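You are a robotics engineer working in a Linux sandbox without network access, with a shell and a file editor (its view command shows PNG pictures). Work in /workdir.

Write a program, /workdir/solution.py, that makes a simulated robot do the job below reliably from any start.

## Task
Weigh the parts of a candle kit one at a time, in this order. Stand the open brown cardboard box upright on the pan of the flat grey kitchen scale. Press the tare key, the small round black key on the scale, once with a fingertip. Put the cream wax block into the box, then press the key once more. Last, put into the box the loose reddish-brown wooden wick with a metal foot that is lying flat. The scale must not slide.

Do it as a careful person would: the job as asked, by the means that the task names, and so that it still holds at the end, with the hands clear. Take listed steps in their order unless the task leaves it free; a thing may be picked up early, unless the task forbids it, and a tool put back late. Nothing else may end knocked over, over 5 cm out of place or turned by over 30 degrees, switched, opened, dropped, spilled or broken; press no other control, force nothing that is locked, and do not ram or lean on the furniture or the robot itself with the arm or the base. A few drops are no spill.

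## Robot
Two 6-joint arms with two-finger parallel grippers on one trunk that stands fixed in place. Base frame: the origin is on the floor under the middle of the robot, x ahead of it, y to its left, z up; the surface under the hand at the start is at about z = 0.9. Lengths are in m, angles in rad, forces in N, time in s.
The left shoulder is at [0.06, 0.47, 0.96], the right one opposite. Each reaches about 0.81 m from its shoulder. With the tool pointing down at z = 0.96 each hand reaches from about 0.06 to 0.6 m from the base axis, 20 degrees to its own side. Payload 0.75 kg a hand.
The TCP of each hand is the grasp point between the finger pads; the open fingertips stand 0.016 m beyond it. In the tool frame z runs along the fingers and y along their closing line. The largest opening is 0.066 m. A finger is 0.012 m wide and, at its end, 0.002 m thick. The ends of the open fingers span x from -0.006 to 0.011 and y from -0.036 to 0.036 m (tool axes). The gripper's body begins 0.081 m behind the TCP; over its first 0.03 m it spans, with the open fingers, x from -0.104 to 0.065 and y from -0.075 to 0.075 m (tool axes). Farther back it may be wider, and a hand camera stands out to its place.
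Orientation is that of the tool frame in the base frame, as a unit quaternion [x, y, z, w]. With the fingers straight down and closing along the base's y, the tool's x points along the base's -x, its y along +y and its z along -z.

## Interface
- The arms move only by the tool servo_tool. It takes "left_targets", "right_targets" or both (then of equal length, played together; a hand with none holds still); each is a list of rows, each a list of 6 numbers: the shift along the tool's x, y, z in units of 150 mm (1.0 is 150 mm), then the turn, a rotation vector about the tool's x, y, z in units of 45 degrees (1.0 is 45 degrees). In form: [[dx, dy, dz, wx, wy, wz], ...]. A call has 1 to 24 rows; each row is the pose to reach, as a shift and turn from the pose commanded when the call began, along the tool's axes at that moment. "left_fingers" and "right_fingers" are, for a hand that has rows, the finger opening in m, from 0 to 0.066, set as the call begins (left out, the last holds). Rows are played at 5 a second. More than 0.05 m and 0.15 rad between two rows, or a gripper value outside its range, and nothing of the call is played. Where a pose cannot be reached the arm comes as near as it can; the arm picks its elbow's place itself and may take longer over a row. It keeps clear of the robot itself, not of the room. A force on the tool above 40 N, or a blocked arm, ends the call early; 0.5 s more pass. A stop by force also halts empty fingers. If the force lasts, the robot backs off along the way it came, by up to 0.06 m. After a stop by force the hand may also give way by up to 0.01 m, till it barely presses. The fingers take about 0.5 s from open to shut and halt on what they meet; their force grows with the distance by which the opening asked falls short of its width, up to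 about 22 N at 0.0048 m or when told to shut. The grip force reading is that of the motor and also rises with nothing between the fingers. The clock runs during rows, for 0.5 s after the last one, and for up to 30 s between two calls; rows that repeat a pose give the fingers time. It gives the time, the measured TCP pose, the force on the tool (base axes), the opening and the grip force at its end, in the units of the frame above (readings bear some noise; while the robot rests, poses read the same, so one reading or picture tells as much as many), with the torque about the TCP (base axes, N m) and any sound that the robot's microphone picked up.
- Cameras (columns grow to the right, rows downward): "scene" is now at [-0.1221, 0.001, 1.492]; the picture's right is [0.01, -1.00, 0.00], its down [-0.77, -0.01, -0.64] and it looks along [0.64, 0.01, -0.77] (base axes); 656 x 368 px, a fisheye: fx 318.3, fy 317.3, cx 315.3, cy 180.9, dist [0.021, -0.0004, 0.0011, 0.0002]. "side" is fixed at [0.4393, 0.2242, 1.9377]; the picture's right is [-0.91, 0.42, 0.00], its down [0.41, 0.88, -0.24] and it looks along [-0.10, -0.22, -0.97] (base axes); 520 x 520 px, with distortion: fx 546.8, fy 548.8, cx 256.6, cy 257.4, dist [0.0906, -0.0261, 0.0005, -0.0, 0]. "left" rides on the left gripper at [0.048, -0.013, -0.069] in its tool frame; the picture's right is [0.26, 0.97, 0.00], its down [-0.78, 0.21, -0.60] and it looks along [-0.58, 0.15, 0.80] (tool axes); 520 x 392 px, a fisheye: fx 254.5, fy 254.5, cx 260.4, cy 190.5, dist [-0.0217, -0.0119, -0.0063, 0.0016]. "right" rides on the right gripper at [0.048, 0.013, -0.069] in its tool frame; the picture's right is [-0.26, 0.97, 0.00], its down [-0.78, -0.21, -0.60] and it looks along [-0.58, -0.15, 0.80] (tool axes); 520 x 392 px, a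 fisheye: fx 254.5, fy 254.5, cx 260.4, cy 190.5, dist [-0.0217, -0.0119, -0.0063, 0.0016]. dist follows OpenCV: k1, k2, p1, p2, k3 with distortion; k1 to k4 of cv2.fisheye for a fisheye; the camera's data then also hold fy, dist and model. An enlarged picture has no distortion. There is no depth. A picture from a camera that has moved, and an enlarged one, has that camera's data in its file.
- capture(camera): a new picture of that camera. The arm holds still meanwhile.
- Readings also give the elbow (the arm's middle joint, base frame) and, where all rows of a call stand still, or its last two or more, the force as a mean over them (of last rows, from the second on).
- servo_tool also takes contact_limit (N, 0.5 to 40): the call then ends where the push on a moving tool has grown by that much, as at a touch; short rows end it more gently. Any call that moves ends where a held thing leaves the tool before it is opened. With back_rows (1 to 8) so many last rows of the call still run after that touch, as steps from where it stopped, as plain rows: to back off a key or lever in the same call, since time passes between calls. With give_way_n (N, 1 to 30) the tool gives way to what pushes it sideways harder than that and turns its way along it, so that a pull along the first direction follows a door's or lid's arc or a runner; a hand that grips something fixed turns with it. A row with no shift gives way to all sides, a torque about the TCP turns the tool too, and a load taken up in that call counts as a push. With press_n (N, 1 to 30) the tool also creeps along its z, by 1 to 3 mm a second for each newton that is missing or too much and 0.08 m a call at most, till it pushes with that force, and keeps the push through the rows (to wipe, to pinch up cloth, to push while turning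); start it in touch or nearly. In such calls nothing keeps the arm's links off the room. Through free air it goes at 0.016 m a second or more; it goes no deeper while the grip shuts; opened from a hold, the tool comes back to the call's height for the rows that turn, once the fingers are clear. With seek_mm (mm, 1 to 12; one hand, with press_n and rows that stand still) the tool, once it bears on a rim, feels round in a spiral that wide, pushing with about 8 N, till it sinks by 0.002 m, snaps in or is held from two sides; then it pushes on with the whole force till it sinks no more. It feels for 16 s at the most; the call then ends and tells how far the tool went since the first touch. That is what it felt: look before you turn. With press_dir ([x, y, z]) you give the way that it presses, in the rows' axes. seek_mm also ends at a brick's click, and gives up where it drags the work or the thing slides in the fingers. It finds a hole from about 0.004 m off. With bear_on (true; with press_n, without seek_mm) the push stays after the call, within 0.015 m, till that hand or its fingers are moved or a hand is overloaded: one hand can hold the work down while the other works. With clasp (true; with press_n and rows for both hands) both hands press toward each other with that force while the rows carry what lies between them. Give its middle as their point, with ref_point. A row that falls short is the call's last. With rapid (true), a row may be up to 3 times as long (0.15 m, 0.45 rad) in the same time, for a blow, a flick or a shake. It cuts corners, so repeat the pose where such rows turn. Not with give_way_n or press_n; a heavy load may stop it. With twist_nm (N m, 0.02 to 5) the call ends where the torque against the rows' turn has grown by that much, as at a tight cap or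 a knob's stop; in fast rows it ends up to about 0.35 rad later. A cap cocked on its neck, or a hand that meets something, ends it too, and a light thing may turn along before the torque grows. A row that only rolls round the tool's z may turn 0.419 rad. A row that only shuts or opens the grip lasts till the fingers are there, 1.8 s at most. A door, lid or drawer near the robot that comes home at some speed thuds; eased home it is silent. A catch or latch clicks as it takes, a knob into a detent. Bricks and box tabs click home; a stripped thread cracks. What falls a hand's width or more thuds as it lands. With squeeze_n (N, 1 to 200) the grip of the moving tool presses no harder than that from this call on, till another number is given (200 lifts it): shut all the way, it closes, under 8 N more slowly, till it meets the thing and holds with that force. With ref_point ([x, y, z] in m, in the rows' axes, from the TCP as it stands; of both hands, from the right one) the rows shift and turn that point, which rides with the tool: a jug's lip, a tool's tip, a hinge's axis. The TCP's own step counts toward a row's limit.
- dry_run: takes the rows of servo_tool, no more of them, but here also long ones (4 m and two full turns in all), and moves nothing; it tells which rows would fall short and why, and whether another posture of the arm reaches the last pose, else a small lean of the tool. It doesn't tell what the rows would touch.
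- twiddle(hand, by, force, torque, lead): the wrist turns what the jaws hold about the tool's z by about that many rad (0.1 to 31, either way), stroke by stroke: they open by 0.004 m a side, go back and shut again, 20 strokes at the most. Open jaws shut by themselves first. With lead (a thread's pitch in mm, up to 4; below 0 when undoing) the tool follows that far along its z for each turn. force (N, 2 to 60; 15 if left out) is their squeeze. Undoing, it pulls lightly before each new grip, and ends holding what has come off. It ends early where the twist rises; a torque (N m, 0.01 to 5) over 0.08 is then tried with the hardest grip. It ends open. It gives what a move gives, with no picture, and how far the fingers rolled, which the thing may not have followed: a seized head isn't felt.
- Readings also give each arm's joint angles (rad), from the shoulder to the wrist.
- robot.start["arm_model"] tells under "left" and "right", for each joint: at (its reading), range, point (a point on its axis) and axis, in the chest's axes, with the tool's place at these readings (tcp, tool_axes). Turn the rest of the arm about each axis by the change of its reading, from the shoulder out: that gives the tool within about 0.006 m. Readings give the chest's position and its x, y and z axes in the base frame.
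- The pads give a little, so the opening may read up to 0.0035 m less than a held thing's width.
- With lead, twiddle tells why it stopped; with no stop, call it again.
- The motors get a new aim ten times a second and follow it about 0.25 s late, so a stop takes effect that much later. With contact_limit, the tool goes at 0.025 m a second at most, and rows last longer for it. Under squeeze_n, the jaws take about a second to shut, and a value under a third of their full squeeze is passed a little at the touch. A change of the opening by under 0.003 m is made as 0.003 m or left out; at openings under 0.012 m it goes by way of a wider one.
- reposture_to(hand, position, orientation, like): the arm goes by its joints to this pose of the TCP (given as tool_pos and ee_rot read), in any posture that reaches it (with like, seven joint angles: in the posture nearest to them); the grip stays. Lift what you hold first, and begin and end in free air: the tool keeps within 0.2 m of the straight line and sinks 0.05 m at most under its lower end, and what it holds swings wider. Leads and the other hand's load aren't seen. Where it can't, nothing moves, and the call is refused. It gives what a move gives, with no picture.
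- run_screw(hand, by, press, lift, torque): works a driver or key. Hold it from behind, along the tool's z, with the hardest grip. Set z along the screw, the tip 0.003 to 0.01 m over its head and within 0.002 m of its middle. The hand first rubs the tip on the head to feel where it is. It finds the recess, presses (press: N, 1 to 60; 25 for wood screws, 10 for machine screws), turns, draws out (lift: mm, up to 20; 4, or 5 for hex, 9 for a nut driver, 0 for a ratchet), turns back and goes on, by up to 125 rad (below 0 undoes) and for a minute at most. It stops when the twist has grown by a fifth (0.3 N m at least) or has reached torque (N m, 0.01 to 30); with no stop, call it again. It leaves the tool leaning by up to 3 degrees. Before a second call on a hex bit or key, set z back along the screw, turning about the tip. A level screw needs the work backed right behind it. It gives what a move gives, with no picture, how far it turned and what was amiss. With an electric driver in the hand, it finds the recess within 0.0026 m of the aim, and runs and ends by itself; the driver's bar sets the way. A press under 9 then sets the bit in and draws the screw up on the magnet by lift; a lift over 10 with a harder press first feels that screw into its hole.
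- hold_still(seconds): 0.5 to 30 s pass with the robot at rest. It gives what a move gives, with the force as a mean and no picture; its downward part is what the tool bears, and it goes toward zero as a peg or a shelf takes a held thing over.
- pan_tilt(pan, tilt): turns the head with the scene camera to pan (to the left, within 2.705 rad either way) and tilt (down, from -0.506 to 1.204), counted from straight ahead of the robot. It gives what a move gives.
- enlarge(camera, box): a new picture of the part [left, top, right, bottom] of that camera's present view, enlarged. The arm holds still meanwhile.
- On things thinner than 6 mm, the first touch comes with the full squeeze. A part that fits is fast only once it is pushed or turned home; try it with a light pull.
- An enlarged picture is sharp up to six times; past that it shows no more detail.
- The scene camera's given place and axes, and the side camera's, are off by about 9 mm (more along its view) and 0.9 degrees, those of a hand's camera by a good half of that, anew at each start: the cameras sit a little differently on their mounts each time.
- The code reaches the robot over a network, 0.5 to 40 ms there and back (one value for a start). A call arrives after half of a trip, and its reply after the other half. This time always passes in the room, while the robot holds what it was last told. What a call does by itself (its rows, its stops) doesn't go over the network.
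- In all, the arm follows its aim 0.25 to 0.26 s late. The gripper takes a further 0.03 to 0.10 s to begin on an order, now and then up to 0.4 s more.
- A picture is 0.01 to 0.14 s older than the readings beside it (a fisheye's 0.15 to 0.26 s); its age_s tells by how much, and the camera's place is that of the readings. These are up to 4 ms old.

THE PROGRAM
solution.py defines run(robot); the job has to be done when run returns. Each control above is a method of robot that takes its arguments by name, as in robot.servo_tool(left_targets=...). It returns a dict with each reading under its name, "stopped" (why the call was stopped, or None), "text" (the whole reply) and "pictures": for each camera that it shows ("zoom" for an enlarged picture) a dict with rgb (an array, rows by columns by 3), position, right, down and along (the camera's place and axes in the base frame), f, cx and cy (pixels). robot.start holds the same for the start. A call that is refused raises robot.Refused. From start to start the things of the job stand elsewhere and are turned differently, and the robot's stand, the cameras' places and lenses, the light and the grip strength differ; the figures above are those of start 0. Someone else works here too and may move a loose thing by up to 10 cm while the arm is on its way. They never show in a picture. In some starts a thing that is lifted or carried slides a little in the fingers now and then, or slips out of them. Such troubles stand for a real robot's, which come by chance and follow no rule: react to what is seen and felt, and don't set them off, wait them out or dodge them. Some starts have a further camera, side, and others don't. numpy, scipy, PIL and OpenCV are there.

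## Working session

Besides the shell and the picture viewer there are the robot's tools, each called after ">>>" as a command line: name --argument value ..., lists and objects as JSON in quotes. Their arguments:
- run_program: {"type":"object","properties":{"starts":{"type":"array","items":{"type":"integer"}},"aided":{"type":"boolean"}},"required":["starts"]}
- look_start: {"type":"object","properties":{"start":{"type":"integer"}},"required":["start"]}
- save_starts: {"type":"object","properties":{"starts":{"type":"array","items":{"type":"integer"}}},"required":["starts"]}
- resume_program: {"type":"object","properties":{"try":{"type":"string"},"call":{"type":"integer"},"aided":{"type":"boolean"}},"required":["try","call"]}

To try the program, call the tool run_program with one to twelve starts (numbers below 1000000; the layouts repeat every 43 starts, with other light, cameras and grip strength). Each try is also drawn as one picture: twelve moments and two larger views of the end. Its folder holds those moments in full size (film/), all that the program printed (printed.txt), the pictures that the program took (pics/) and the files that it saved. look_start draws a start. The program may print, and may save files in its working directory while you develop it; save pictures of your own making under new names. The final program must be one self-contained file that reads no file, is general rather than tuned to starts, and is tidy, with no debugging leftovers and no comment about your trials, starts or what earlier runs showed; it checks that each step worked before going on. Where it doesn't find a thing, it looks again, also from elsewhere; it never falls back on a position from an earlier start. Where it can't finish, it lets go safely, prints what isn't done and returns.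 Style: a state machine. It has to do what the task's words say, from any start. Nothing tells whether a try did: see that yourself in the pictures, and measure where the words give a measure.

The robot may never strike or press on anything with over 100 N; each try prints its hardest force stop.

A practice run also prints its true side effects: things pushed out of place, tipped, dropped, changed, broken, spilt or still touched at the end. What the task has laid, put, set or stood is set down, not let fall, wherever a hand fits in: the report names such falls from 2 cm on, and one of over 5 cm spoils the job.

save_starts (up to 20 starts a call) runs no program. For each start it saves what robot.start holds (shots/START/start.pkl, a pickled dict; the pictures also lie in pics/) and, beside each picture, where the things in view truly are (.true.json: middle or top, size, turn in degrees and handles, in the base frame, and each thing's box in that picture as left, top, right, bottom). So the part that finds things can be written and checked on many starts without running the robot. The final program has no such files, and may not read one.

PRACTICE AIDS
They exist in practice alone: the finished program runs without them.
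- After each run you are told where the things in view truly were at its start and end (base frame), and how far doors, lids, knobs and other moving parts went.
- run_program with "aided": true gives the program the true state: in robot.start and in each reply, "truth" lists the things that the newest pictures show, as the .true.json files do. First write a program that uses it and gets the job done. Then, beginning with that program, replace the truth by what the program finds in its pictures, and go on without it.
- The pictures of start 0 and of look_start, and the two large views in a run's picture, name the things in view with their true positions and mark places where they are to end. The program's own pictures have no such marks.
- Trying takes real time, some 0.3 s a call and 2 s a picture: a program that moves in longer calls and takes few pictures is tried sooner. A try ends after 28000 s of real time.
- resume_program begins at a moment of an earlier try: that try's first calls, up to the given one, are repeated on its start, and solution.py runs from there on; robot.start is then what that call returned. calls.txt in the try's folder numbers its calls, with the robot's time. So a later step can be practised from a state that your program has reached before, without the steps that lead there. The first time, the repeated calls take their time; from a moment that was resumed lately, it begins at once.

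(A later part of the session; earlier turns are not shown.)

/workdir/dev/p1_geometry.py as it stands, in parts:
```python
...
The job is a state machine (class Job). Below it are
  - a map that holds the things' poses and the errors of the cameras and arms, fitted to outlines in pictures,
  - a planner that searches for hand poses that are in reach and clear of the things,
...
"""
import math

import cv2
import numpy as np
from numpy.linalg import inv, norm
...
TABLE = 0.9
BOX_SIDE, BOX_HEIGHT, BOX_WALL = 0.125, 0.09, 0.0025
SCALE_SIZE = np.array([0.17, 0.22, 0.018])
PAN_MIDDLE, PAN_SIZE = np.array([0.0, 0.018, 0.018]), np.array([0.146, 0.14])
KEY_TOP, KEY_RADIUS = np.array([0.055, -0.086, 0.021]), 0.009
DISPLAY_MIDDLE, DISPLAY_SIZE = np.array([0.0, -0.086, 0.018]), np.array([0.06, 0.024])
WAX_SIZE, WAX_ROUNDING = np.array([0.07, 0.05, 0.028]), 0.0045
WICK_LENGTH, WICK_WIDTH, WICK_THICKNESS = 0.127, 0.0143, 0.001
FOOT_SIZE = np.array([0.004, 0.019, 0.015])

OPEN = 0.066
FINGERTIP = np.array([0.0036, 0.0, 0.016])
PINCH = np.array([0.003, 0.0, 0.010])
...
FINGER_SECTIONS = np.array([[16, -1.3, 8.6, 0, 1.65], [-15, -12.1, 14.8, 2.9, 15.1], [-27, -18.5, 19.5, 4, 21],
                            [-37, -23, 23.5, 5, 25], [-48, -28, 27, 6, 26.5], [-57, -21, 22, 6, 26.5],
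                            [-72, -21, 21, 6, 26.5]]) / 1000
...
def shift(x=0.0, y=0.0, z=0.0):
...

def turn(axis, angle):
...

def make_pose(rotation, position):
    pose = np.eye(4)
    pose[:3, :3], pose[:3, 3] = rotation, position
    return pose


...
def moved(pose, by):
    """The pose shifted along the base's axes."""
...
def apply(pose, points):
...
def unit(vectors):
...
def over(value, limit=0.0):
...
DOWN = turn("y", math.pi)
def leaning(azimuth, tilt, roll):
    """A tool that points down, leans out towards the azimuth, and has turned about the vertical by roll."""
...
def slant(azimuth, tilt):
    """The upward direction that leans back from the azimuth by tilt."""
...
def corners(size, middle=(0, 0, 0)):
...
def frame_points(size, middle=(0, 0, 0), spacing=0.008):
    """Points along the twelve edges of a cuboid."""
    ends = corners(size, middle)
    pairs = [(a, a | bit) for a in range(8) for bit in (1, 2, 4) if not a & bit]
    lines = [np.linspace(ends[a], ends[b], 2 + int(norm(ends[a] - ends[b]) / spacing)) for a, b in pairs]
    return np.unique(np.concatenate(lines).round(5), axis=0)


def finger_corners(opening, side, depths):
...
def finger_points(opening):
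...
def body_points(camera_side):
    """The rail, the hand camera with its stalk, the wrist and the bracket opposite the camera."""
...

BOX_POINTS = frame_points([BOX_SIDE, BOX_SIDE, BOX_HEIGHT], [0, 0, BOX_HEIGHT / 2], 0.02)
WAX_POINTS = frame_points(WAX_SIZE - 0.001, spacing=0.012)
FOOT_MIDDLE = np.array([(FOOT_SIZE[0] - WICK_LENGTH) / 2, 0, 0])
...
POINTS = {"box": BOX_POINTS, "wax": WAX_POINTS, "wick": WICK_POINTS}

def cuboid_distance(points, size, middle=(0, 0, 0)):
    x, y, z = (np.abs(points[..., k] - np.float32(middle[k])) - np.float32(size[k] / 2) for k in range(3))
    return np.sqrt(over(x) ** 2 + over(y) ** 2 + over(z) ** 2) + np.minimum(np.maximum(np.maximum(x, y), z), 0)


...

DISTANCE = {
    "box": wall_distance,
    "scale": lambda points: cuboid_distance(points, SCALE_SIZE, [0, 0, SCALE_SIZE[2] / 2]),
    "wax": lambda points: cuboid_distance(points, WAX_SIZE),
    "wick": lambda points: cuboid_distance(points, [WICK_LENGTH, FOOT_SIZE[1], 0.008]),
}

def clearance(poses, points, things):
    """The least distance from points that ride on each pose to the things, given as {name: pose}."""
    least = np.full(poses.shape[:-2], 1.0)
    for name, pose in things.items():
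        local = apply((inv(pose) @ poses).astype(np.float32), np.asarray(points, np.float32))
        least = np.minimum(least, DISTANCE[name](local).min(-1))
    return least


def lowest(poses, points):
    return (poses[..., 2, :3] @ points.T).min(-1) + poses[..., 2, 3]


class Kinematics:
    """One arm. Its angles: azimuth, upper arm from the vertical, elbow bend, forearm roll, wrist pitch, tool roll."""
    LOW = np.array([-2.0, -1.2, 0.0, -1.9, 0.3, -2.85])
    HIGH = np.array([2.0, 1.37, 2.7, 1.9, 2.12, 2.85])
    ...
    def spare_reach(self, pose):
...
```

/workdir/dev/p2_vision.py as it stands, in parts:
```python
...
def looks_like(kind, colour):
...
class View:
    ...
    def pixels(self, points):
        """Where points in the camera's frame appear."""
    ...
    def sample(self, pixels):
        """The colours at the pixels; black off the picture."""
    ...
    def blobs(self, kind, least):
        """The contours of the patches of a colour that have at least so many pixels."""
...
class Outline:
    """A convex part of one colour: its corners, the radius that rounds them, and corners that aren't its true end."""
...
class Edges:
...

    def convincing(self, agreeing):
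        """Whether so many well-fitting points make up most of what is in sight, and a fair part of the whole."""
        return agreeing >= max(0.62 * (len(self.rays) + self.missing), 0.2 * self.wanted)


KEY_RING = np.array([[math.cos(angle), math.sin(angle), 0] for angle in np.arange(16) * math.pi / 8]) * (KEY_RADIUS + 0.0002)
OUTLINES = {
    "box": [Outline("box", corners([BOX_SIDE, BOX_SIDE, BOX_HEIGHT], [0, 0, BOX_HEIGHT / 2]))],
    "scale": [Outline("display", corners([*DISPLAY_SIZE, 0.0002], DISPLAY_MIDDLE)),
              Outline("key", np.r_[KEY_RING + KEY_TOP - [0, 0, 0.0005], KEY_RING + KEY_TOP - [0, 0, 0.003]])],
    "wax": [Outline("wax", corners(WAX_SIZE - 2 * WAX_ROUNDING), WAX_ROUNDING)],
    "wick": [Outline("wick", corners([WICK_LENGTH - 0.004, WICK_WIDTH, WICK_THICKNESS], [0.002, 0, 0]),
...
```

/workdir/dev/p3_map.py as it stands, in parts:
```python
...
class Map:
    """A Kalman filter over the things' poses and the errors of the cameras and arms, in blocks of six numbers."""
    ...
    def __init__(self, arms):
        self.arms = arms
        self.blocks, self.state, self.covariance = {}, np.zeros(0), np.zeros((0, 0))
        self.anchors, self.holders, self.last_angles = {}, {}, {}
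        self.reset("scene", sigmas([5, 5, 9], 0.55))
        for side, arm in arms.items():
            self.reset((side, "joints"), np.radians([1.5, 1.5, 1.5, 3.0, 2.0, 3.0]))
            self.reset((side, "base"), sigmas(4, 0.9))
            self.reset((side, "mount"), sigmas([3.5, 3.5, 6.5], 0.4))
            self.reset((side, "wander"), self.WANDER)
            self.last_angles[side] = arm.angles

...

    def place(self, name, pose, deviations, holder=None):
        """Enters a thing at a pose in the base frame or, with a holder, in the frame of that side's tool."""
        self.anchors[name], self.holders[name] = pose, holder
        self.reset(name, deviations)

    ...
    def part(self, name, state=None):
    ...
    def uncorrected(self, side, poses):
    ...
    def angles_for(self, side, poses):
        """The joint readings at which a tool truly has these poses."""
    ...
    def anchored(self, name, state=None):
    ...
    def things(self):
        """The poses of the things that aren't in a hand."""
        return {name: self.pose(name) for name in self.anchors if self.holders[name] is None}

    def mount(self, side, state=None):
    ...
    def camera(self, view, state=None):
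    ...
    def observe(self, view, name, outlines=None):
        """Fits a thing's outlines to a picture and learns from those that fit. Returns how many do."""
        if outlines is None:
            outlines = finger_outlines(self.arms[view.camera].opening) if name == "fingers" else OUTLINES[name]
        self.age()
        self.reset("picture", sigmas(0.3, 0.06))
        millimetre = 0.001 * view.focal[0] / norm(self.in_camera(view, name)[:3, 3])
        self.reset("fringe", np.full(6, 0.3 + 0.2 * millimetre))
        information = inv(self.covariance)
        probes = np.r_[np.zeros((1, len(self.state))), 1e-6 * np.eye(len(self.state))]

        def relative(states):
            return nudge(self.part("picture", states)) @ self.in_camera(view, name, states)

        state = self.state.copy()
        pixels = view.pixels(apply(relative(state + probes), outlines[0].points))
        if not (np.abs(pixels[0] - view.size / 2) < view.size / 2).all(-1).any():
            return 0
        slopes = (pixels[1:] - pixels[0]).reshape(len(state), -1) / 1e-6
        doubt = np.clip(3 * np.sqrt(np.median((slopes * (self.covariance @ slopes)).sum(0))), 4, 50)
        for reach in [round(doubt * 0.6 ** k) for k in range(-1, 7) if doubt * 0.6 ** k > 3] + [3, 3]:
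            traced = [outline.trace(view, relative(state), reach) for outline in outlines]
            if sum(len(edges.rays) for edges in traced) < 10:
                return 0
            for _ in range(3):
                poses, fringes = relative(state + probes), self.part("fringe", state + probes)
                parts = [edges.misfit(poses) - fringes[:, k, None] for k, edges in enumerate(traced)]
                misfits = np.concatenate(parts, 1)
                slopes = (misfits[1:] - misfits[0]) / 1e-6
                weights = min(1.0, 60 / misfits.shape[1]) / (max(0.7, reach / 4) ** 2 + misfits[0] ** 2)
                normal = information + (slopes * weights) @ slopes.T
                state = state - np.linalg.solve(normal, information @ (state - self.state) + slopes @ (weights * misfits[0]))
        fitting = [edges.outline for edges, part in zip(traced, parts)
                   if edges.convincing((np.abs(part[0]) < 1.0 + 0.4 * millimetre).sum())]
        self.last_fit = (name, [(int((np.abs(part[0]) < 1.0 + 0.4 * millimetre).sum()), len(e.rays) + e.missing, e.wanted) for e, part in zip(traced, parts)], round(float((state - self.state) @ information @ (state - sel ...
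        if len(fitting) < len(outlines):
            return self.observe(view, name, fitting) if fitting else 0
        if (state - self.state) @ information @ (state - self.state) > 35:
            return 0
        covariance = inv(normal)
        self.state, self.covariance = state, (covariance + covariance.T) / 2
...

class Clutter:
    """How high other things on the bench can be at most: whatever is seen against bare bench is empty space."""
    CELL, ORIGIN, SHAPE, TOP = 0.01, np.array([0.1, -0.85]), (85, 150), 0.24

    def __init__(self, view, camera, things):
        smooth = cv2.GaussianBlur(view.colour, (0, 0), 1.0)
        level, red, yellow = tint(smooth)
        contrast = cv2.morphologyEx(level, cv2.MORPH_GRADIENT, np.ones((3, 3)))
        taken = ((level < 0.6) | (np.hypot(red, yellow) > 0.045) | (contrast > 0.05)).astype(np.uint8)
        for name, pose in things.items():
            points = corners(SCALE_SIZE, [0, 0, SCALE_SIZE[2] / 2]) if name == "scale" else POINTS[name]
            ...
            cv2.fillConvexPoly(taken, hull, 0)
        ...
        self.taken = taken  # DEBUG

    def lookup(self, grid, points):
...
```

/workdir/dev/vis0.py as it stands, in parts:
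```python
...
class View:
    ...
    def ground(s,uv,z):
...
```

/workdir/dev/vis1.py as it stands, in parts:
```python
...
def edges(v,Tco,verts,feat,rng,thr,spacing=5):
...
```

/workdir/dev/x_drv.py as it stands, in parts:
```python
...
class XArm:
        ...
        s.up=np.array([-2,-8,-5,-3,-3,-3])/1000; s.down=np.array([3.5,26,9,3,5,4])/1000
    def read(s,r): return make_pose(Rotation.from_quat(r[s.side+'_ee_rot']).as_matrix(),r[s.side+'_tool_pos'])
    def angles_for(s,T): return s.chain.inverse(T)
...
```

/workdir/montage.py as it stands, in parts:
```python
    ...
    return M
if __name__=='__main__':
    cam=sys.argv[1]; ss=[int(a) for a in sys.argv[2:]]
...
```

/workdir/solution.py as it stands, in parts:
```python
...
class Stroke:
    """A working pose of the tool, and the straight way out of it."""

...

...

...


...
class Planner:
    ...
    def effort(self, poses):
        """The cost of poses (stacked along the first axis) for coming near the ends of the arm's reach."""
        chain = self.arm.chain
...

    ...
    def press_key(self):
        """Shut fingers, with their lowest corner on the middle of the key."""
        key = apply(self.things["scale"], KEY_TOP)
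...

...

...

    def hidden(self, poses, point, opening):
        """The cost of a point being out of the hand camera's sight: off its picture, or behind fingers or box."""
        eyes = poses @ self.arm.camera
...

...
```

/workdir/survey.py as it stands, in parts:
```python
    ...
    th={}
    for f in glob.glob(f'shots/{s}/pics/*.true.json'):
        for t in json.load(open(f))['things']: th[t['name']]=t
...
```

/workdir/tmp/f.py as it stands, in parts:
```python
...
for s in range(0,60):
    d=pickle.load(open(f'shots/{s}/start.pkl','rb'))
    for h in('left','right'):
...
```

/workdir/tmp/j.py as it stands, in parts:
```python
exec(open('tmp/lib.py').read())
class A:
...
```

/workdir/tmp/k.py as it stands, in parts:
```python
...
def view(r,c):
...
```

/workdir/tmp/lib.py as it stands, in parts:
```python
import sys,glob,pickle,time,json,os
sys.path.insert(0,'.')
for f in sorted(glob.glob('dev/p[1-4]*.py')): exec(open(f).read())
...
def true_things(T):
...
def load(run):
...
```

View /workdir/tmp/m.png

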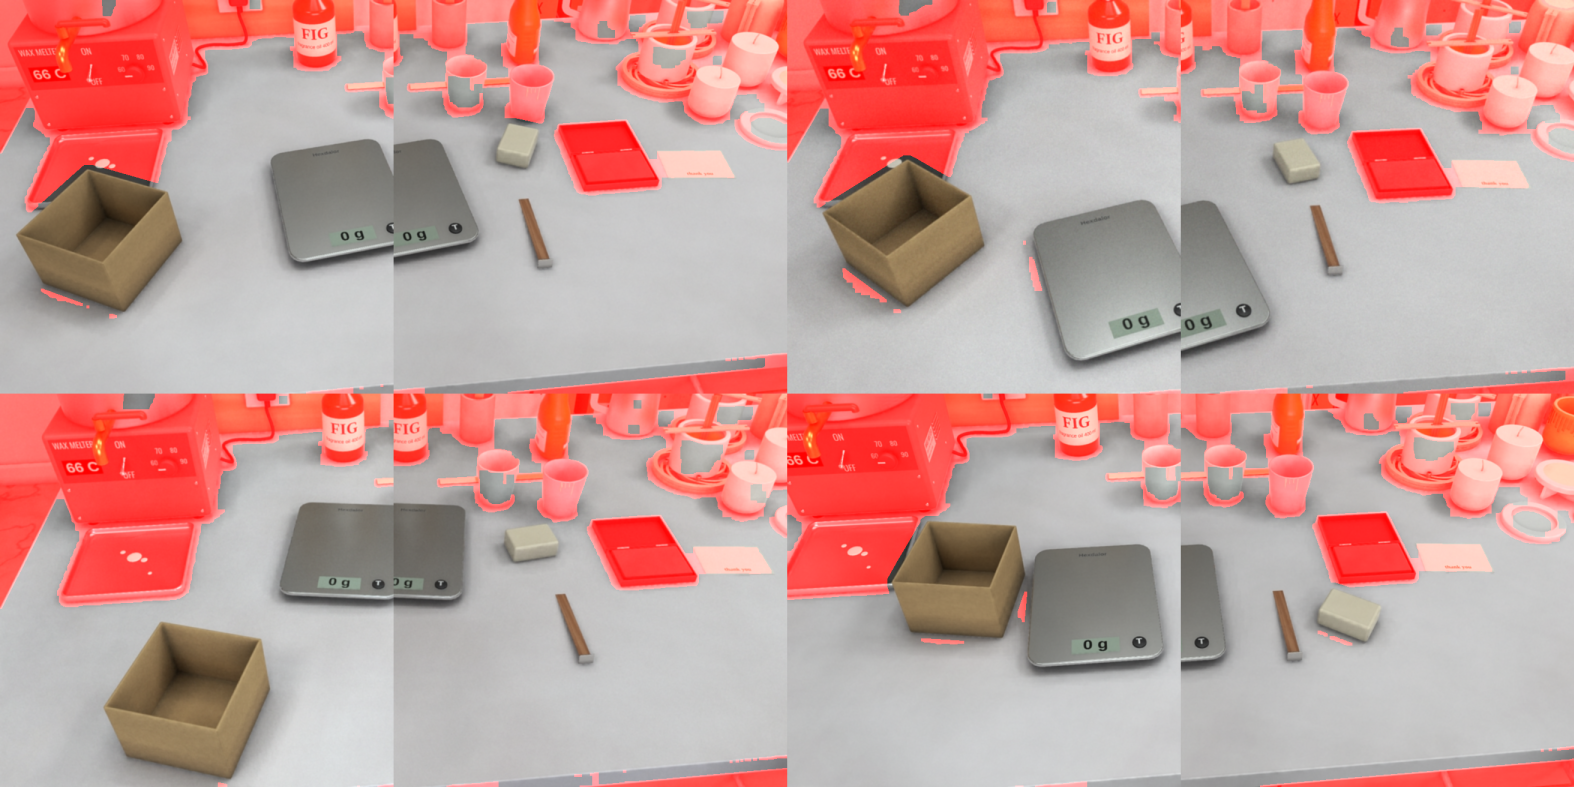

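```bash
cd /workdir && python3 - <<'E'
s=open('dev/p1_geometry.py').read()
a=s.index("BOX_POINTS = frame_points"); b=s.index("def cuboid_distance")
s=s[:a]+s[b:]
a=s.index("DISTANCE = {"); b=s.index("def clearance")
s=s[:a]+s[b:]
s=s.replace('''    """The least distance from points that ride on each pose to the things, given as {name: pose}."""
    least = np.full(poses.shape[:-2], 1.0)
    for name, pose in things.items():
        local = apply((inv(pose) @ poses).astype(np.float32), np.asarray(points, np.float32))
        least = np.minimum(least, DISTANCE[name](local).min(-1))
    return least
''','''    """The least distance from points that ride on each pose to any of the things."""
    least = np.full(poses.shape[:-2], 1.0)
    for thing in things:
        local = apply((inv(thing.pose) @ poses).astype(np.float32), np.asarray(points, np.float32))
        least = np.minimum(least, thing.shape.distance(local).min(-1))
    return least
''')
s=s.replace('''def lowest(poses, points):
    return (poses[..., 2, :3] @ points.T).min(-1) + poses[..., 2, 3]
''','''def lowest(poses, points):
    return (poses[..., 2, :3] @ points.T).min(-1) + poses[..., 2, 3]


def highest(poses, points):
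    return (poses[..., 2, :3] @ points.T).max(-1) + poses[..., 2, 3]
''')
s=s.replace("import math\n","import math\nfrom collections import Counter, namedtuple\nfrom enum import Enum, auto\n")
s=s.replace("FOOT_SIZE = np.array([0.004, 0.019, 0.015])","FOOT_SIZE, FOOT_MIDDLE = np.array([0.002, 0.019, 0.015]), np.array([-0.0625, 0.0, 0.0])")
s=s.replace("    return np.unique(np.concatenate(lines).round(5), axis=0)","    return np.unique(np.concatenate(lines).round(5), axis=0)")
open('dev/p1_geometry.py','w').write(s)

s=open('dev/p2_vision.py').read()
a=s.index("KEY_RING = ")
s=s[:a]+'''# ---------------------------------------------------------------- shapes

class Shape:
    """One way for a thing to rest, in a frame whose z is up and whose y runs across the place to grip it."""

    def __init__(self, outlines, points, distance, width=0.0, slope=0.0):
        self.outlines, self.points, self.distance, self.width = outlines, points, distance, width
        self.rest = shift(z=-lowest(turn("y", slope), points)) @ turn("y", slope)


Thing = namedtuple("Thing", "shape pose")
KEY_RING = turn("z", np.arange(16) * math.pi / 8)[:, :3, 0] * KEY_RADIUS


def box_shape():
    size, middle = [BOX_SIDE, BOX_SIDE, BOX_HEIGHT], [0, 0, BOX_HEIGHT / 2]
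    return Shape([Outline("box", corners(size, middle))], frame_points(size, middle, 0.02), wall_distance, BOX_WALL)


def scale_shape():
    middle = [0, 0, SCALE_SIZE[2] / 2]
    key = np.concatenate([KEY_TOP + 1.02 * KEY_RING - [0, 0, depth] for depth in (0.0005, 0.003)])
    return Shape([Outline("display", corners([*DISPLAY_SIZE, 0.0002], DISPLAY_MIDDLE)), Outline("key", key)],
                 corners(SCALE_SIZE, middle), lambda points: cuboid_distance(points, SCALE_SIZE, middle))


def wax_shape(axes):
    size = WAX_SIZE[axes]
    return Shape([Outline("wax", corners(size - 2 * WAX_ROUNDING), WAX_ROUNDING)], frame_points(size, spacing=0.014),
                 lambda points: cuboid_distance(points, size), size[1])


def wick_shape(axes):
    strip, foot = np.array([WICK_LENGTH, WICK_WIDTH, WICK_THICKNESS])[axes], FOOT_SIZE[axes]
    wood = Outline("wick", corners(strip - [0.004, 0, 0], [0.002, 0, 0]), open_end=lambda points: points[:, 0] < 0)
    return Shape([wood], np.r_[frame_points(strip, spacing=0.016), corners(foot, FOOT_MIDDLE)],
                 lambda points: np.minimum(cuboid_distance(points, strip), cuboid_distance(points, foot, FOOT_MIDDLE)),
                 strip[1], (foot[2] - strip[2]) / 2 / WICK_LENGTH)


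SHAPES = {"box": [box_shape()],
          "scale": [scale_shape()],
          "wax": [wax_shape([0, 1, 2]), wax_shape([0, 2, 1]), wax_shape([1, 2, 0])],
          "wick": [wick_shape([0, 1, 2]), wick_shape([0, 2, 1])]}


def finger_outlines(opening):
    return [Outline("finger", finger_corners(opening, side, FINGER_SECTIONS[:2, 0]),
                    open_end=lambda points: points[:, 2] < 0) for side in (-1, 1)]
'''
s=s.replace('''
    def convincing(self, agreeing):
        """Whether so many well-fitting points make up most of what is in sight, and a fair part of the whole."""
        return agreeing >= max(0.62 * (len(self.rays) + self.missing), 0.2 * self.wanted)
''','''
    def quality(self, agreeing):
        """The share of the silhouette that so many fitting points make; 0 unless they are most of what is in sight."""
        convincing = agreeing >= max(0.62 * (len(self.rays) + self.missing), 0.2 * self.wanted)
        return agreeing / self.wanted if convincing else 0.0
''')
open('dev/p2_vision.py','w').write(s)

s=open('dev/p3_map.py').read()
s=s.replace("self.anchors, self.holders, self.last_angles = {}, {}, {}","self.shapes, self.anchors, self.holders, self.last_angles = {}, {}, {}, {}")
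s=s.replace('''    def place(self, name, pose, deviations, holder=None):''','''    def place(self, name, thing, deviations, holder=None):''')
s=s.replace("self.anchors[name], self.holders[name] = pose, holder","self.shapes[name], self.anchors[name], self.holders[name] = thing.shape, thing.pose, holder")
s=s.replace('''        """The poses of the things that aren't in a hand."""
        return {name: self.pose(name) for name in self.anchors if self.holders[name] is None}
''','''        """The things that aren't in a hand."""
        return {name: Thing(self.shapes[name], self.pose(name)) for name in self.anchors if self.holders[name] is None}

    def copy(self):
        twin = Map.__new__(Map)
        twin.__dict__ = {key: value.copy() for key, value in self.__dict__.items()}
        return twin
''')
s=s.replace('''Fits a thing's outlines to a picture and learns from those that fit. Returns how many do."""''','''Fits a thing's outlines to a picture and learns from those that fit. Returns the share of them that fits."""''')
s=s.replace('''if name == "fingers" else OUTLINES[name]''','''if name == "fingers" else self.shapes[name].outlines''')
a=s.index("        fitting = [edges.outline"); b=s.index("class Clutter")
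s=s[:a]+'''        shares = [edges.quality((np.abs(part[0]) < 1.0 + 0.4 * millimetre).sum()) for edges, part in zip(traced, parts)]
        surprise = (state - self.state) @ information @ (state - self.state)
        FIT[:] = [[(int((np.abs(part[0]) < 1.0 + 0.4 * millimetre).sum()), len(e.rays) + e.missing, e.wanted) for e, part in zip(traced, parts)], round(float(surprise)), round(float(np.median(np.abs(misfits[0]))), 2)]  # DEBUG
        fitting = [outline for outline, share in zip(outlines, shares) if share]
        if len(fitting) < len(outlines):
            return self.observe(view, name, fitting) * len(fitting) / len(outlines) if fitting else 0.0
        if surprise > 35:
            return 0.0
        covariance = inv(normal)
        self.state, self.covariance = state, (covariance + covariance.T) / 2
        return float(np.mean(shares))


# ---------------------------------------------------------------- finding things

def candidates(view, camera, name, ground):
    """Resting things that explain a patch of their colour, the best first. ground(position) is the height below."""
    eye = camera[:3, 3]
    directions = turn("z", np.arange(24) * math.pi / 12)[:, :2, 0]
    yaws = turn("z", np.arange(90) * math.pi / 45)

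    def cast(rays, height):
        return eye[:2] + rays[..., :2] * (height - eye[2]) / np.minimum(rays[..., 2:], -1e-3)

    found = []
    for contour in view.blobs(SHAPES[name][0].outlines[0].kind, 60):
        rays = view.rays(contour) @ camera[:3, :3].T
        for rank, shape in enumerate(SHAPES[name]):
            outline = shape.outlines[0]
            size = norm(np.ptp(outline.points, axis=0))
            floor = TABLE if name == "scale" else ground(cast(rays, TABLE + SCALE_SIZE[2]).mean(0))
            height = floor + outline.points[:, 2].mean() + shape.rest[2, 3]
            patch = cast(rays, height)
            middle = patch.mean(0)
            if not (0.15 < middle[0] < 0.9 and abs(middle[1]) < 0.8 and 0.4 < norm(np.ptp(patch, axis=0)) / size < 2):
                continue
            extent = (patch @ directions.T).max(0)
            poses = shift(*middle, floor) @ yaws @ shape.rest
            for _ in range(4):
                shadow = cast(apply(poses, outline.points) - eye, height)
                misfit = extent - (shadow @ directions.T).max(1) - outline.rounding
                poses = moved(poses, np.pad(misfit @ directions / 12, ((0, 0), (0, 1))))
            scores = np.abs(misfit).mean(1) / size + 0.015 * rank
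            best = scores.argmin()
            if scores[best] < 0.1:
                both_ways = [poses[best], poses[(best + 45) % 90]] if name in ("scale", "wick") else [poses[best]]
                pose = min(both_ways, key=lambda pose: end_brightness(view, inv(camera) @ pose, name))
                found.append((scores[best], Thing(shape, pose)))
    return [thing for _, thing in sorted(found, key=lambda entry: entry[0])]


def end_brightness(view, pose, name):
    """How bright it is where the dark end of a thing would be: the scale's key, or the wick's foot with its shadow."""
    foot = [frame_points([0.004, width, 0.014], FOOT_MIDDLE - [0.001, 0, 0], 0.003) for width in (0.01, 0.022)]
    points = KEY_TOP + 0.7 * KEY_RING if name == "scale" else np.concatenate(foot)
    colours = view.sample(view.pixels(apply(pose, points)))
    return np.where(looks_like("wick", colours), 0.9, colours.mean(-1)).mean()


'''+s[b:]
s=s.replace("return 0\n","return 0.0\n")
s=s.replace('''        for name, pose in things.items():
            points = corners(SCALE_SIZE, [0, 0, SCALE_SIZE[2] / 2]) if name == "scale" else POINTS[name]
            hull = cv2.convexHull(view.pixels(apply(inv(camera) @ pose, points)).astype(np.int32))
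            cv2.fillConvexPoly(taken, hull, 0)
            cv2.polylines(taken, [hull], True, 0, 15)
''','''        for shape, pose in things:
            hull = cv2.convexHull(view.pixels(apply(inv(camera) @ pose, shape.points)).astype(np.int32))
            cv2.fillConvexPoly(taken, hull, 0)
            cv2.polylines(taken, [hull], True, 0, int(0.035 * view.focal[0]))
''')
s=s.replace("(level < 0.6)","(level < 0.55)")
open('dev/p3_map.py','w').write(s)
E
cat > dev/p4_planner.py <<'E'


# ---------------------------------------------------------------- planning

EASY, IMPOSSIBLE = 14.0, 45.0


def search(cost, ranges, start=None):
    """Differential evolution on islands around the best of many random draws, or around a start."""
    rng = np.random.default_rng(0)
    low, high = np.array(ranges, float).T
    if start is None:
        draws = rng.uniform(low, high, (5000, len(low)))
        seeds, spread, stages = draws[np.argsort(cost(draws.T))[:24]], 0.1, ((24, 14), (8, 20), (2, 40))
    else:
        seeds, spread, stages = np.array([start]), 0.025, ((1, 30),)
    size = 18 if start is None else 36
    flocks = np.clip(seeds[:, None] + spread * (high - low) * rng.normal(size=(len(seeds), size, len(low))), low, high)
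    flocks[:, 0] = seeds

    def rate(members):
        return cost(members.reshape(-1, len(low)).T).reshape(members.shape[:2])

    scores = rate(flocks)
    for islands, generations in stages:
        kept = np.argsort(scores.min(1))[:islands]
        flocks, scores, rows = flocks[kept], scores[kept], np.arange(islands)[:, None]
        for _ in range(generations):
            leaders = flocks[rows, np.argsort(scores, 1)[:, rng.integers(0, 4, size)]]
            one, other = (flocks[rows, rng.integers(0, size, (islands, size))] for _ in range(2))
            trials = flocks + rng.uniform(0.4, 1.0, (islands, size, 1)) * (leaders - flocks + one - other)
            trials = np.clip(np.where(rng.random(flocks.shape) < 0.85, trials, flocks), low, high)
            results = rate(trials)
            flocks, scores = np.where((results < scores)[..., None], trials, flocks), np.minimum(results, scores)
    return flocks[np.unravel_index(scores.argmin(), scores.shape)]


def tightness(gap, wanted, least):
    """The cost of a gap: none from the wanted width on, and steep below the least."""
    return 4 * np.minimum(over(wanted - gap) / (wanted - least), 1) ** 2 + 4000 * over(least - gap)


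class Stroke:
    """A working pose of the tool, and the straight way out of it."""

    def __init__(self, pose, out):
        self.pose, self.out = pose, out

    def at(self, share):
        return moved(self.pose, self.out * share)

    def along(self, *shares):
        return np.stack([self.at(share) for share in shares])


def way_out(poses, lean, rise):
    """A shift that gains so much height and keeps between the fingers of the tool, leaning from the steepest way."""
    closing = poses[..., :3, 1]
    steepest = unit([0, 0, 1] - closing * closing[..., 2:])
    direction = steepest + np.tan(lean)[..., None] * np.cross(closing, steepest)
    return direction * (rise / np.maximum(direction[..., 2], 0.3))[..., None]


class Plan:
    """The best parameters for build(planner, parameters), which gives a cost and the plan's parts by name."""

    def __init__(self, planner, build, ranges, start=None):
        self.arm, self.build, self.ranges = planner.arm, build, ranges
        self.parameters = search(lambda p: build(planner, p)[0], ranges, start)
        self.cost, parts = build(planner, self.parameters)
        self.__dict__.update(parts)

    def refined(self, planner):
        """The same plan, fitted to what is known by now."""
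        return Plan(planner, self.build, self.ranges, self.parameters)


class Planner:
    """Finds strokes and routes for one arm among the things on the map."""
    # Which way round (and which wall), place along the thing, tilt, bank and skew of the tool, lean of the way out.
    GRIPS = {"box": [(0, 7.99), (-0.045, 0.045), (-1.0, 1.0), (0, 0), (0, 0), (-0.8, 0.8)],
             "wax": [(0, 1.99), (-0.02, 0.02), (-1.0, 1.0), (-0.35, 0.35), (-0.35, 0.35), (-0.8, 0.8)],
             "wick": [(0, 1.99), (-0.05, -0.005), (-0.9, 0.9), (0, 0), (0, 0), (-0.8, 0.8)]}
    # Place, height over what lies below, yaw, slope and bank of the thing, lean of the way out.
    RELEASES = {"box": [(-0.004, 0.004), (-0.004, 0.004), (0, 0), (0, 3.99), (-0.1, 0.1), (-0.1, 0.1), (-0.8, 0.8)],
                "wax": [(-0.03, 0.03), (-0.03, 0.03), (0, 0.03), (-3.6, 3.6), (-0.8, 0.8), (-0.5, 0.5), (-0.8, 0.8)],
                "wick": [(-0.02, 0.02), (-0.02, 0.02), (0, 0.04), (-3.6, 3.6), (-0.7, 0.7), (-0.8, 0.8), (-0.8, 0.8)]}
    SPOTS = [(0.28, 0.62), (-0.55, 0.4), (0, 0), (-3.6, 3.6), (-0.15, 0.15), (-0.15, 0.15), (-0.8, 0.8)]

    def __init__(self, world, clutter, arm):
        self.map, self.clutter, self.arm, self.things = world, clutter, arm, world.things()

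    def others(self, *names):
        return [thing for name, thing in self.things.items() if name not in names]

    def bearing(self, position):
        return math.atan2(*(position - self.arm.chain.shoulder)[1::-1])

    def effort(self, poses):
        """The cost of poses (stacked along the first axis) for coming near the ends of the arm's reach."""
        chain, side = self.arm.chain, self.arm.side
        angles = self.map.angles_for(side, poses)
        spare = chain.spare_reach(self.map.uncorrected(side, poses)).min(0)
        beyond = (over(angles - chain.HIGH) + over(chain.LOW - angles)).sum(-1).max(0)
        return (np.minimum(over(0.022 - spare) / 0.012, 1) ** 2 + 5000 * over(0.009 - spare) + 400 * beyond
                + 100 * (np.ptp(angles[..., 5], axis=0) > 3) + 0.03 * angles[0][..., 5] ** 2)

    def crowding(self, poses, opening, things, wanted):
        """The cost of poses (stacked along the first axis) for bringing the hand near the things or the bench."""
        body, fingers = self.arm.body, finger_points(opening)
        gap = np.minimum(clearance(poses, fingers, things), clearance(poses, body, things) - 0.001).min(0)
        return tightness(gap, wanted, 0.002) + tightness(lowest(poses[0], body) - TABLE, 0.03, 0.014)

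    def intrusion(self, poses, opening):
        """The cost of poses for bringing the hand where other things may stand."""
        depth = self.clutter.depth(poses, np.r_[self.arm.body[::3], finger_points(opening + 0.01)[::5]])
        return 5 * np.tanh(depth / 0.05)

    # -- taking

    def take_opening(self, name):
        return min(OPEN, self.map.shapes[name].width + (0.036 if name == "box" else 0.024))

    def release_opening(self, name):
        return self.map.shapes[name].width + (0.024 if name == "box" else 0.005)

    def grasp(self, name, pose, p):
        """A grip on a thing at rest: its cost as such, its stroke, and the tool's pose in the held thing's frame."""
        way, along, tilt, bank, skew, lean = p
        shape = self.map.shapes[name]
        hand = turn("y", tilt) @ turn("z", np.floor(way) * math.pi) @ DOWN @ shift(*-PINCH)
        cost = (tilt / 0.8) ** 2 + (bank / 0.12) ** 2 + (skew / 0.12) ** 2 + 0.6 * lean ** 2
        if name == "box":
            spot = turn("z", np.floor(way / 2) * math.pi / 2) @ shift(along, (BOX_SIDE - BOX_WALL) / 2, BOX_HEIGHT - 0.02)
            own = [Thing(shape, np.eye(4))]
            cost += (along / 0.028) ** 2 + tightness(clearance(spot @ hand, self.arm.body, own), 0.015, 0.005)
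            cost += tightness(clearance(spot @ hand, finger_points(self.take_opening(name)), own), 0.012, 0.005)
        else:
            spot = shift(along, 0, 0.001)
            tips = finger_points(self.take_opening(name))
            sunk = lowest(pose, shape.points) - lowest(pose @ spot @ turn("z", skew) @ turn("x", bank) @ hand, tips)
            spot = spot @ shift(z=over(sunk + 0.004) if name == "wax" else sunk)
            cost += (along / 0.018) ** 2 if name == "wax" else ((along + 0.04) / 0.025) ** 2
        tool = pose @ spot @ turn("z", skew) @ turn("x", bank) @ hand
        cost += tightness(lowest(tool, self.arm.body) - TABLE, 0.03, 0.014)
        return cost, Stroke(tool, way_out(tool, lean, 0.055 if name == "box" else 0.05)), spot @ hand

    def take(self, name, pose, p):
        """As grasp, with the cost of getting there."""
        cost, stroke, grip = self.grasp(name, pose, p)
        poses, opening = stroke.along(0, 0.4, 1), self.take_opening(name)
        cost += self.effort(poses[::2]) + self.crowding(poses, opening, self.others(name), 0.009)
        cost += self.intrusion(stroke.pose, opening)
        lifted = moved(pose, 0.3 * stroke.out)
        cost += tightness(clearance(lifted, self.map.shapes[name].points, self.others(name)), 0.005, 0.0)
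        return cost, stroke, grip

    # -- putting

    def release(self, name, grip, thing, clear, lean, obstacles):
        """The cost and stroke of letting a thing go at a pose, having come down from where it clears a height."""
        points, tool = self.map.shapes[name].points, thing @ grip
        stroke = Stroke(tool, way_out(tool, lean, np.maximum(clear - lowest(thing, points), 0.04)))
        poses = stroke.along(0, 0.2, 0.45, 0.7, 1)
        cost = self.effort(poses[::4]) + self.crowding(poses[:4], self.release_opening(name), obstacles, 0.009)
        return cost + 0.6 * lean ** 2, stroke

    def lying(self, name, floor, p):
        """A thing's pose over a floor (a pose), and the pose in which it would come to rest there."""
        x, y, gap, yaw, slope, bank = p[:6]
        shape = self.map.shapes[name]
        attitude = turn("z", yaw) @ turn("y", slope) @ turn("x", bank) @ make_pose(shape.rest[:3, :3], 0)
        return (floor @ shift(x, y, gap - lowest(attitude, shape.points)) @ attitude,
                floor @ shift(x, y) @ turn("z", yaw) @ shape.rest)

    def box_goal(self):
        """Where the box is to stand: squarely on the pan, a little away from the key."""
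        return self.things["scale"].pose @ shift(*PAN_MIDDLE) @ shift(-0.002, 0.002)

    def put_on_pan(self, grip, p):
        x, y, gap, quarter, slope, bank, lean = p
        thing, rest = self.lying("box", self.box_goal(), (x, y, gap, np.floor(quarter) * math.pi / 2, slope, bank))
        cost, stroke = self.release("box", grip, thing, TABLE + SCALE_SIZE[2] + 0.04, lean, self.others("box"))
        cost += (x * x + y * y) / 0.003 ** 2 + (slope ** 2 + bank ** 2) / 0.04 ** 2
        return cost + self.intrusion(stroke.pose, 0.02), dict(put=stroke, rest=rest)

    def put_in_box(self, name, grip, p):
        x, y, gap, yaw, slope, bank, lean = p
        box, points = self.things["box"], self.map.shapes[name].points
        thing, rest = self.lying(name, box.pose @ shift(z=BOX_WALL), p)
        obstacles = [box]
        if name == "wick" and "wax" in self.things:
            wax = self.things["wax"]
            obstacles.append(wax)
            top, placed = highest(wax.pose, wax.shape.points), apply(thing, points)
            beside = wax.shape.distance(apply(inv(wax.pose), placed * [1, 1, 0] + [0, 0, wax.pose[2, 3]]))
            lift = (over(top + gap[..., None] - placed[..., 2]) * np.clip(1.5 - beside / 0.006, 0, 1)).max(-1)
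            carried = np.clip(0.4 - beside[..., np.abs(points[:, 0] + 0.03) < 0.012].min(-1) / 0.02, 0, 1)
            thing = moved(thing, lift[..., None] * [0, 0, 1])
            rest = moved(rest, (carried * (top - rest[..., 2, 3]))[..., None] * [0, 0, 1])
        fall = thing[..., 2, 3] - rest[..., 2, 3]
        cost, stroke = self.release(name, grip, thing, box.pose[2, 3] + BOX_HEIGHT + 0.015, lean, obstacles)
        way = stroke.along(0, 0.25, 0.5, 0.75) @ inv(grip)
        cost += tightness(clearance(way, points, [box]).min(0), 0.009, 0.002)
        cost += 2 * (fall / 0.02) ** 2 + 500 * over(fall, 0.016) + 3000 * over(fall, 0.036)
        cost += (x * x + y * y) / 0.03 ** 2 + (bank / 0.5) ** 2 + 0.5 * (slope / 0.7) ** 2
        return cost, dict(put=stroke, rest=rest, fall=fall)

    def put(self, name, grip, p):
        return self.put_on_pan(grip, p) if name == "box" else self.put_in_box(name, grip, p)

    def put_aside(self, name, grip, p, second_arm, second_grip):
        """A place on the bare bench from which another grip can take the thing on."""
        points = self.map.shapes[name].points
        thing, rest = self.lying(name, shift(z=TABLE), p)
        cost, stroke = self.release(name, grip, thing, TABLE + 0.05, p[6], self.others(name))
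        cost += tightness(clearance(rest, points, self.others(name)), 0.05, 0.02) + (p[4] ** 2 + p[5] ** 2) / 0.08 ** 2
        cost += tightness(self.clutter.lookup(self.clutter.room, apply(rest, points)).min(-1), 0.06, 0.03)
        cost += self.intrusion(stroke.pose, self.release_opening(name))
        second_grip = [np.broadcast_to(value, cost.shape) for value in second_grip]
        return cost + Planner(self.map, self.clutter, second_arm).take(name, rest, second_grip)[0], dict(put=stroke, rest=rest)

    # -- whole plans

    def destination(self, name, onward):
        """How to rate a release, and its ranges: at the thing's goal, or aside for an onward plan."""
        if onward is None:
            return lambda planner, grip, p: planner.put(name, grip, p), self.RELEASES[name]
        return lambda planner, grip, p: planner.put_aside(name, grip, p, onward.arm, onward.parameters[:6]), self.SPOTS

    def plan_move(self, name, onward=None):
        """One grip that takes a thing from where it lies to its destination."""
        put, ranges = self.destination(name, onward)

        def build(planner, p):
            cost, stroke, grip = planner.take(name, planner.things[name].pose, p[:6])
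            more, parts = put(planner, grip, p[6:])
            return cost + more, dict(parts, take=stroke, onward=onward)

        return Plan(self, build, self.GRIPS[name] + ranges)

    def plan_onward(self, name):
        """The best grip for bringing a thing to its goal, if the thing could lie anywhere."""
        def build(planner, p):
            cost, _, grip = planner.grasp(name, shift(z=TABLE) @ planner.map.shapes[name].rest, p[:6])
            more, parts = planner.put(name, grip, p[6:])
            return cost + more, parts

        return Plan(self, build, self.GRIPS[name] + self.RELEASES[name])

    def plan_put(self, name, onward):
        """The release of a thing as it now sits in the hand."""
        put, ranges = self.destination(name, onward)
        return Plan(self, lambda planner, p: put(planner, inv(planner.map.anchored(name)), p), ranges)

    def plan_press(self):
        """Shut fingers, with their lowest corner on the middle of the key."""
        tip = np.concatenate([finger_corners(0.0, side, [FINGERTIP[2]]) for side in (-1, 1)])

        def build(planner, p):
            azimuth, tilt, roll, way, lean = p
            key = apply(planner.things["scale"].pose, KEY_TOP)
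            bearing = planner.bearing(key)
            pose = leaning(bearing + azimuth, tilt, bearing + roll)
            ends = apply(pose, tip)
            weights = np.exp(-(ends[..., 2:] - ends[..., 2:].min(-2, keepdims=True)) / 0.001)
            contact = (ends * weights).sum(-2) / weights.sum(-2)
            contact[..., 2] = ends[..., 2].min(-1)
            pose = moved(pose, key - contact)
            stroke = Stroke(moved(pose, [0, 0, 0.008]), 0.085 * slant(bearing + way, lean))
            poses = np.concatenate([moved(pose, [0, 0, -0.004])[None], stroke.along(0, 0.3, 0.6, 1)])
            cost = planner.effort(poses) + planner.crowding(poses, 0.0, planner.others("scale"), 0.016)
            cost += tightness(clearance(pose, planner.arm.body, [planner.things["scale"]]), 0.02, 0.008)
            cost += planner.intrusion(pose, 0.0) + planner.hidden(stroke.at(0.3), key)
            return cost + (tilt / 0.7) ** 2 + 0.3 * lean ** 2, dict(press=stroke, on_key=pose)

        return Plan(self, build, [(-2, 2), (0, 1.05), (-3.1, 3.1), (-2, 2), (0, 1.0)])

    def hidden(self, poses, point):
        """The cost of a point being out of the hand camera's sight: off its picture, or behind fingers or box."""
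        eyes = poses @ self.arm.camera
        seen = apply(inv(eyes), np.asarray(point)[None])[..., 0, :]
        right, down = np.arctan2(seen[..., 0], seen[..., 2]), np.arctan2(seen[..., 1], seen[..., 2])
        off = over(np.abs(right), 0.6) + over(-down, 0.58) + over(down, -0.26)
        line = np.linspace(eyes[..., :3, 3], np.broadcast_to(point, eyes.shape[:-2] + (3,)), 20)[:-1]
        box = apply(inv(self.things["box"].pose), line)
        blocked = over(0.006 - cuboid_distance(box, [BOX_SIDE, BOX_SIDE, BOX_HEIGHT], [0, 0, BOX_HEIGHT / 2]).min(0))
        return np.minimum(10 * off + 300 * blocked, 3.0)

    # -- routes

    def raised(self, pose, rise, pull=0.0):
        """The joint angles for a pose that is lifted, and drawn in by pull or as far as the reach demands."""
        inward = -slant(self.bearing(pose[:3, 3]) + math.pi, math.pi / 2)
        poses = moved(pose, [0, 0, rise] + np.arange(pull, 0.3, 0.005)[:, None] * inward)
        spare = self.arm.chain.spare_reach(self.map.uncorrected(self.arm.side, poses))
        angles = self.map.angles_for(self.arm.side, poses[np.argmax(spare > 0.012)])
        return np.clip(angles, self.arm.chain.LOW, self.arm.chain.HIGH)

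    def route(self, goal, load):
        """Joint angles to pass on the way to the goal's, so that the hand and its load (points) keep clear."""
        side, points = self.arm.side, np.r_[self.arm.body[::2], finger_points(self.arm.opening)[::3], load]
        detours = [[angles] + [self.raised(self.map.tool(side, angles), rise, pull)
                               for rise in (0.03, 0.07, 0.12) for pull in (0.0, 0.08)] for angles in (self.arm.angles, goal)]
        routes = np.array([[self.arm.angles, first, second, goal] for first in detours[0] for second in detours[1]])
        legs = [np.linspace(routes[:, k], routes[:, k + 1], count) for k, count in enumerate((5, 24, 5))]
        poses = self.map.tool(side, np.concatenate(legs))
        steps = norm(np.diff(poses[..., :3, 3], axis=0), axis=-1) + 0.1 * norm(np.diff(poses[..., :3, 0], axis=0), axis=-1)
        gap = np.minimum(clearance(poses, points, self.others()), lowest(poses, points) - TABLE)
        risk = (over(0.035 - gap) / 0.012) ** 3 + 4 * np.tanh(self.clutter.depth(poses, points) / 0.04)
        return routes[(steps * (1 + (risk[1:] + risk[:-1]))).sum(0).argmin(), 1:]
E
cat > tmp/plan_test.py <<'E'
exec(open('tmp/lib.py').read())
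class A:
    def __init__(s,st,side):
        s.side=side; s.chain=Kinematics(st,side); s.body=body_points(-1 if side=='left' else 1); s.angles=np.zeros(6); s.opening=.066
        p=st['pictures'][side]; s.camera=inv(make_pose(Rotation.from_quat(st[side+'_ee_rot']).as_matrix(),st[side+'_tool_pos']))@make_pose(np.column_stack([p['right'],p['down'],p['along']]),p['position'])
class Free(Clutter):
    def __init__(s): s.heights=np.zeros(s.SHAPE); s.room=np.ones(s.SHAPE); s.room[:20]=0; s.room[45:]=0
def truth(s):
    T=[]
    for f in glob.glob(f'shots/{s}/pics/*.true.json'): T+=json.load(open(f))['things']
    return true_things(T)
def tilt(T): return math.degrees(math.acos(-T[2,2]))
def setup(s,what):
    st=pickle.load(open(f'shots/{s}/start.pkl','rb')); th=truth(s); arms={h:A(st,h) for h in('left','right')}; M=Map(arms); C=Free()
    put=lambda n,T: M.place(n,Thing(SHAPES[n][0],T),np.ones(6))
    for n in th: put(n,th[n])
    goal=Planner(M,C,arms['left']).box_goal()
    if what!='box': put('box',goal)
    if what=='wick': put('wax',goal@shift(z=.0165))
    return M,C,arms
def desc(p,M,what):
    o=f'{p.arm.side[0]} {p.cost:5.1f}'
    if hasattr(p,'take'): o+=f' take t{tilt(p.take.pose):3.0f} b{math.degrees(p.parameters[3]):3.0f} k{math.degrees(p.parameters[4]):3.0f} a{p.parameters[1]*1000:3.0f}'
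    o+=f' put t{tilt(p.put.pose):3.0f}'
    if hasattr(p,'fall'):
        c=clearance(p.put.along(0,.2,.45),np.r_[finger_points(M.shapes[what].width+.005),p.arm.body],[M.things()['box']]).min()
        o+=f' sl{math.degrees(p.parameters[10]):3.0f} bk{math.degrees(p.parameters[11]):3.0f} fall{p.fall*1000:3.0f} c{c*1000:3.0f}'
    return o
if __name__=='__main__':
  what=sys.argv[1]
  for s in map(int,sys.argv[2:]):
    M,C,arms=setup(s,what); t=time.time()
    if what=='key':
        P=[Planner(M,C,a).plan_press() for a in arms.values()]; print(s,[f'{p.cost:5.1f} t{tilt(p.on_key):3.0f}' for p in P]); continue
    p=min([Planner(M,C,a).plan_move(what) for h,a in arms.items() if what=='box' or h=='right'],key=lambda p:p.cost); o=f'{s:2d} '+desc(p,M,what)+f' {time.time()-t:.0f}s'
    if p.cost>EASY:
        q=min([Planner(M,C,a).plan_onward(what) for a in arms.values()],key=lambda p:p.cost)
        r=min([Planner(M,C,a).plan_move(what,q) for h,a in arms.items() if what=='box' or h=='right'],key=lambda p:p.cost)
        o+=f'\n      onward {desc(q,M,what)} | relay {desc(r,M,what)} at {r.rest[:2,3]}'
    print(o,flush=True)
E
sed -i "s/^sys.path.insert(0,'.')/sys.path.insert(0,'.'); FIT=[]/" tmp/lib.py
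export OMP_NUM_THREADS=1 OPENBLAS_NUM_THREADS=1; (timeout 550 python3 tmp/plan_test.py wax 0 1 2 3 8 11 17 23 26 29 35 37 41 > tmp/o1.txt 2>&1 &) ; timeout 550 python3 tmp/plan_test.py box 0 3 14 21 30 41 20 > tmp/o2.txt 2>&1;  timeout 300 python3 tmp/plan_test.py wick 0 1 3 17 23 41 >> tmp/o2.txt 2>&1; sleep 5; cat tmp/o1.txt tmp/o2.txt
```

```text
 0 r   6.0 take t 22 b  1 k -2 a-18 put t 46 sl-24 bk  2 fall 14 c  3 3s
 1 r   2.4 take t 22 b -0 k  2 a -4 put t 24 sl -2 bk -2 fall 14 c  6 2s
 2 r   2.3 take t 22 b  0 k  1 a  2 put t 25 sl  3 bk  1 fall 14 c  6 2s
 3 r  15.3 take t 47 b -2 k -3 a  2 put t 60 sl-13 bk -4 fall 14 c -0 2s
      onward r  14.2 put t 56 sl-10 bk 14 fall 15 c  0 | relay r   2.3 take t 35 b -4 k -2 a -0 put t 35 at [0.34 0.05]
 8 r  14.4 take t 28 b 11 k  5 a  3 put t 53 sl-27 bk -3 fall 16 c  1 3s
      onward r   6.9 put t 61 sl 19 bk 15 fall 16 c  2 | relay r   4.2 take t 29 b 10 k  4 a  5 put t 28 at [ 0.5  -0.55]
11 r   5.9 take t 38 b -9 k -8 a -3 put t 20 sl 16 bk -0 fall  9 c  6 2s
17 r   7.7 take t 50 b -3 k  0 a 18 put t 61 sl 10 bk  6 fall 14 c  3 3s
23 r  20.2 take t 47 b -7 k-13 a -7 put t 62 sl-14 bk 13 fall 15 c  0 3s
      onward l   9.7 put t 49 sl  1 bk -1 fall 14 c  1 | relay r   6.4 take t 48 b -8 k -8 a -4 put t 47 at [0.4  0.11]
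26 r   7.0 take t 48 b 12 k  2 a -8 put t 30 sl 17 bk  2 fall 13 c  6 3s
29 r   9.8 take t 34 b-16 k -7 a  3 put t 31 sl -1 bk  1 fall 13 c  6 3s
35 r  17.3 take t 41 b-17 k -7 a -4 put t 44 sl -7 bk -1 fall  4 c  1 4s
      onward l   1.9 put t 13 sl -1 bk  5 fall  9 c  5 | relay r   9.5 take t 38 b-17 k -5 a  1 put t 35 at [0.32 0.15]
37 r  16.9 take t 46 b 19 k-12 a 16 put t 27 sl-18 bk 15 fall 16 c  6 3s
      onward r   4.6 put t 49 sl-11 bk -2 fall 10 c  3 | relay r  13.0 take t 49 b 15 k-15 a  3 put t 47 at [ 0.34 -0.37]
41 r   7.4 take t 34 b -0 k  0 a 18 put t 48 sl 14 bk -4 fall 16 c  2 3s
 0 l   0.8 take t 37 b  0 k  0 a  3 put t 37 7s
 3 r   2.2 take t 53 b  0 k  0 a 15 put t 53 8s
14 l   5.7 take t 54 b  0 k  0 a-13 put t 56 8s
21 r   1.7 take t 50 b  0 k  0 a-12 put t 50 8s
30 r   2.3 take t 53 b  0 k  0 a 14 put t 53 8s
41 l   3.9 take t 53 b  0 k  0 a 14 put t 54 8s
20 r   0.2 take t 19 b  0 k  0 a  2 put t 19 8s
 0 r   2.7 take t 17 b  0 k  0 a-36 put t 46 sl 29 bk  1 fall  9 c 12 3s
 1 r   1.2 take t 23 b  0 k  0 a-48 put t 33 sl  9 bk -0 fall  9 c 10 3s
 3 r  12.2 take t 42 b  0 k  0 a-10 put t 67 sl-20 bk-27 fall 17 c  2 3s
17 r   8.5 take t 43 b  0 k  0 a-32 put t 53 sl -7 bk-20 fall 14 c  3 3s
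23 r  12.5 take t 45 b  0 k  0 a-48 put t 53 sl -4 bk 22 fall 16 c  2 3s
41 r   7.4 take t 44 b  0 k  0 a-50 put t 47 sl -3 bk-11 fall 12 c  3 3s
```

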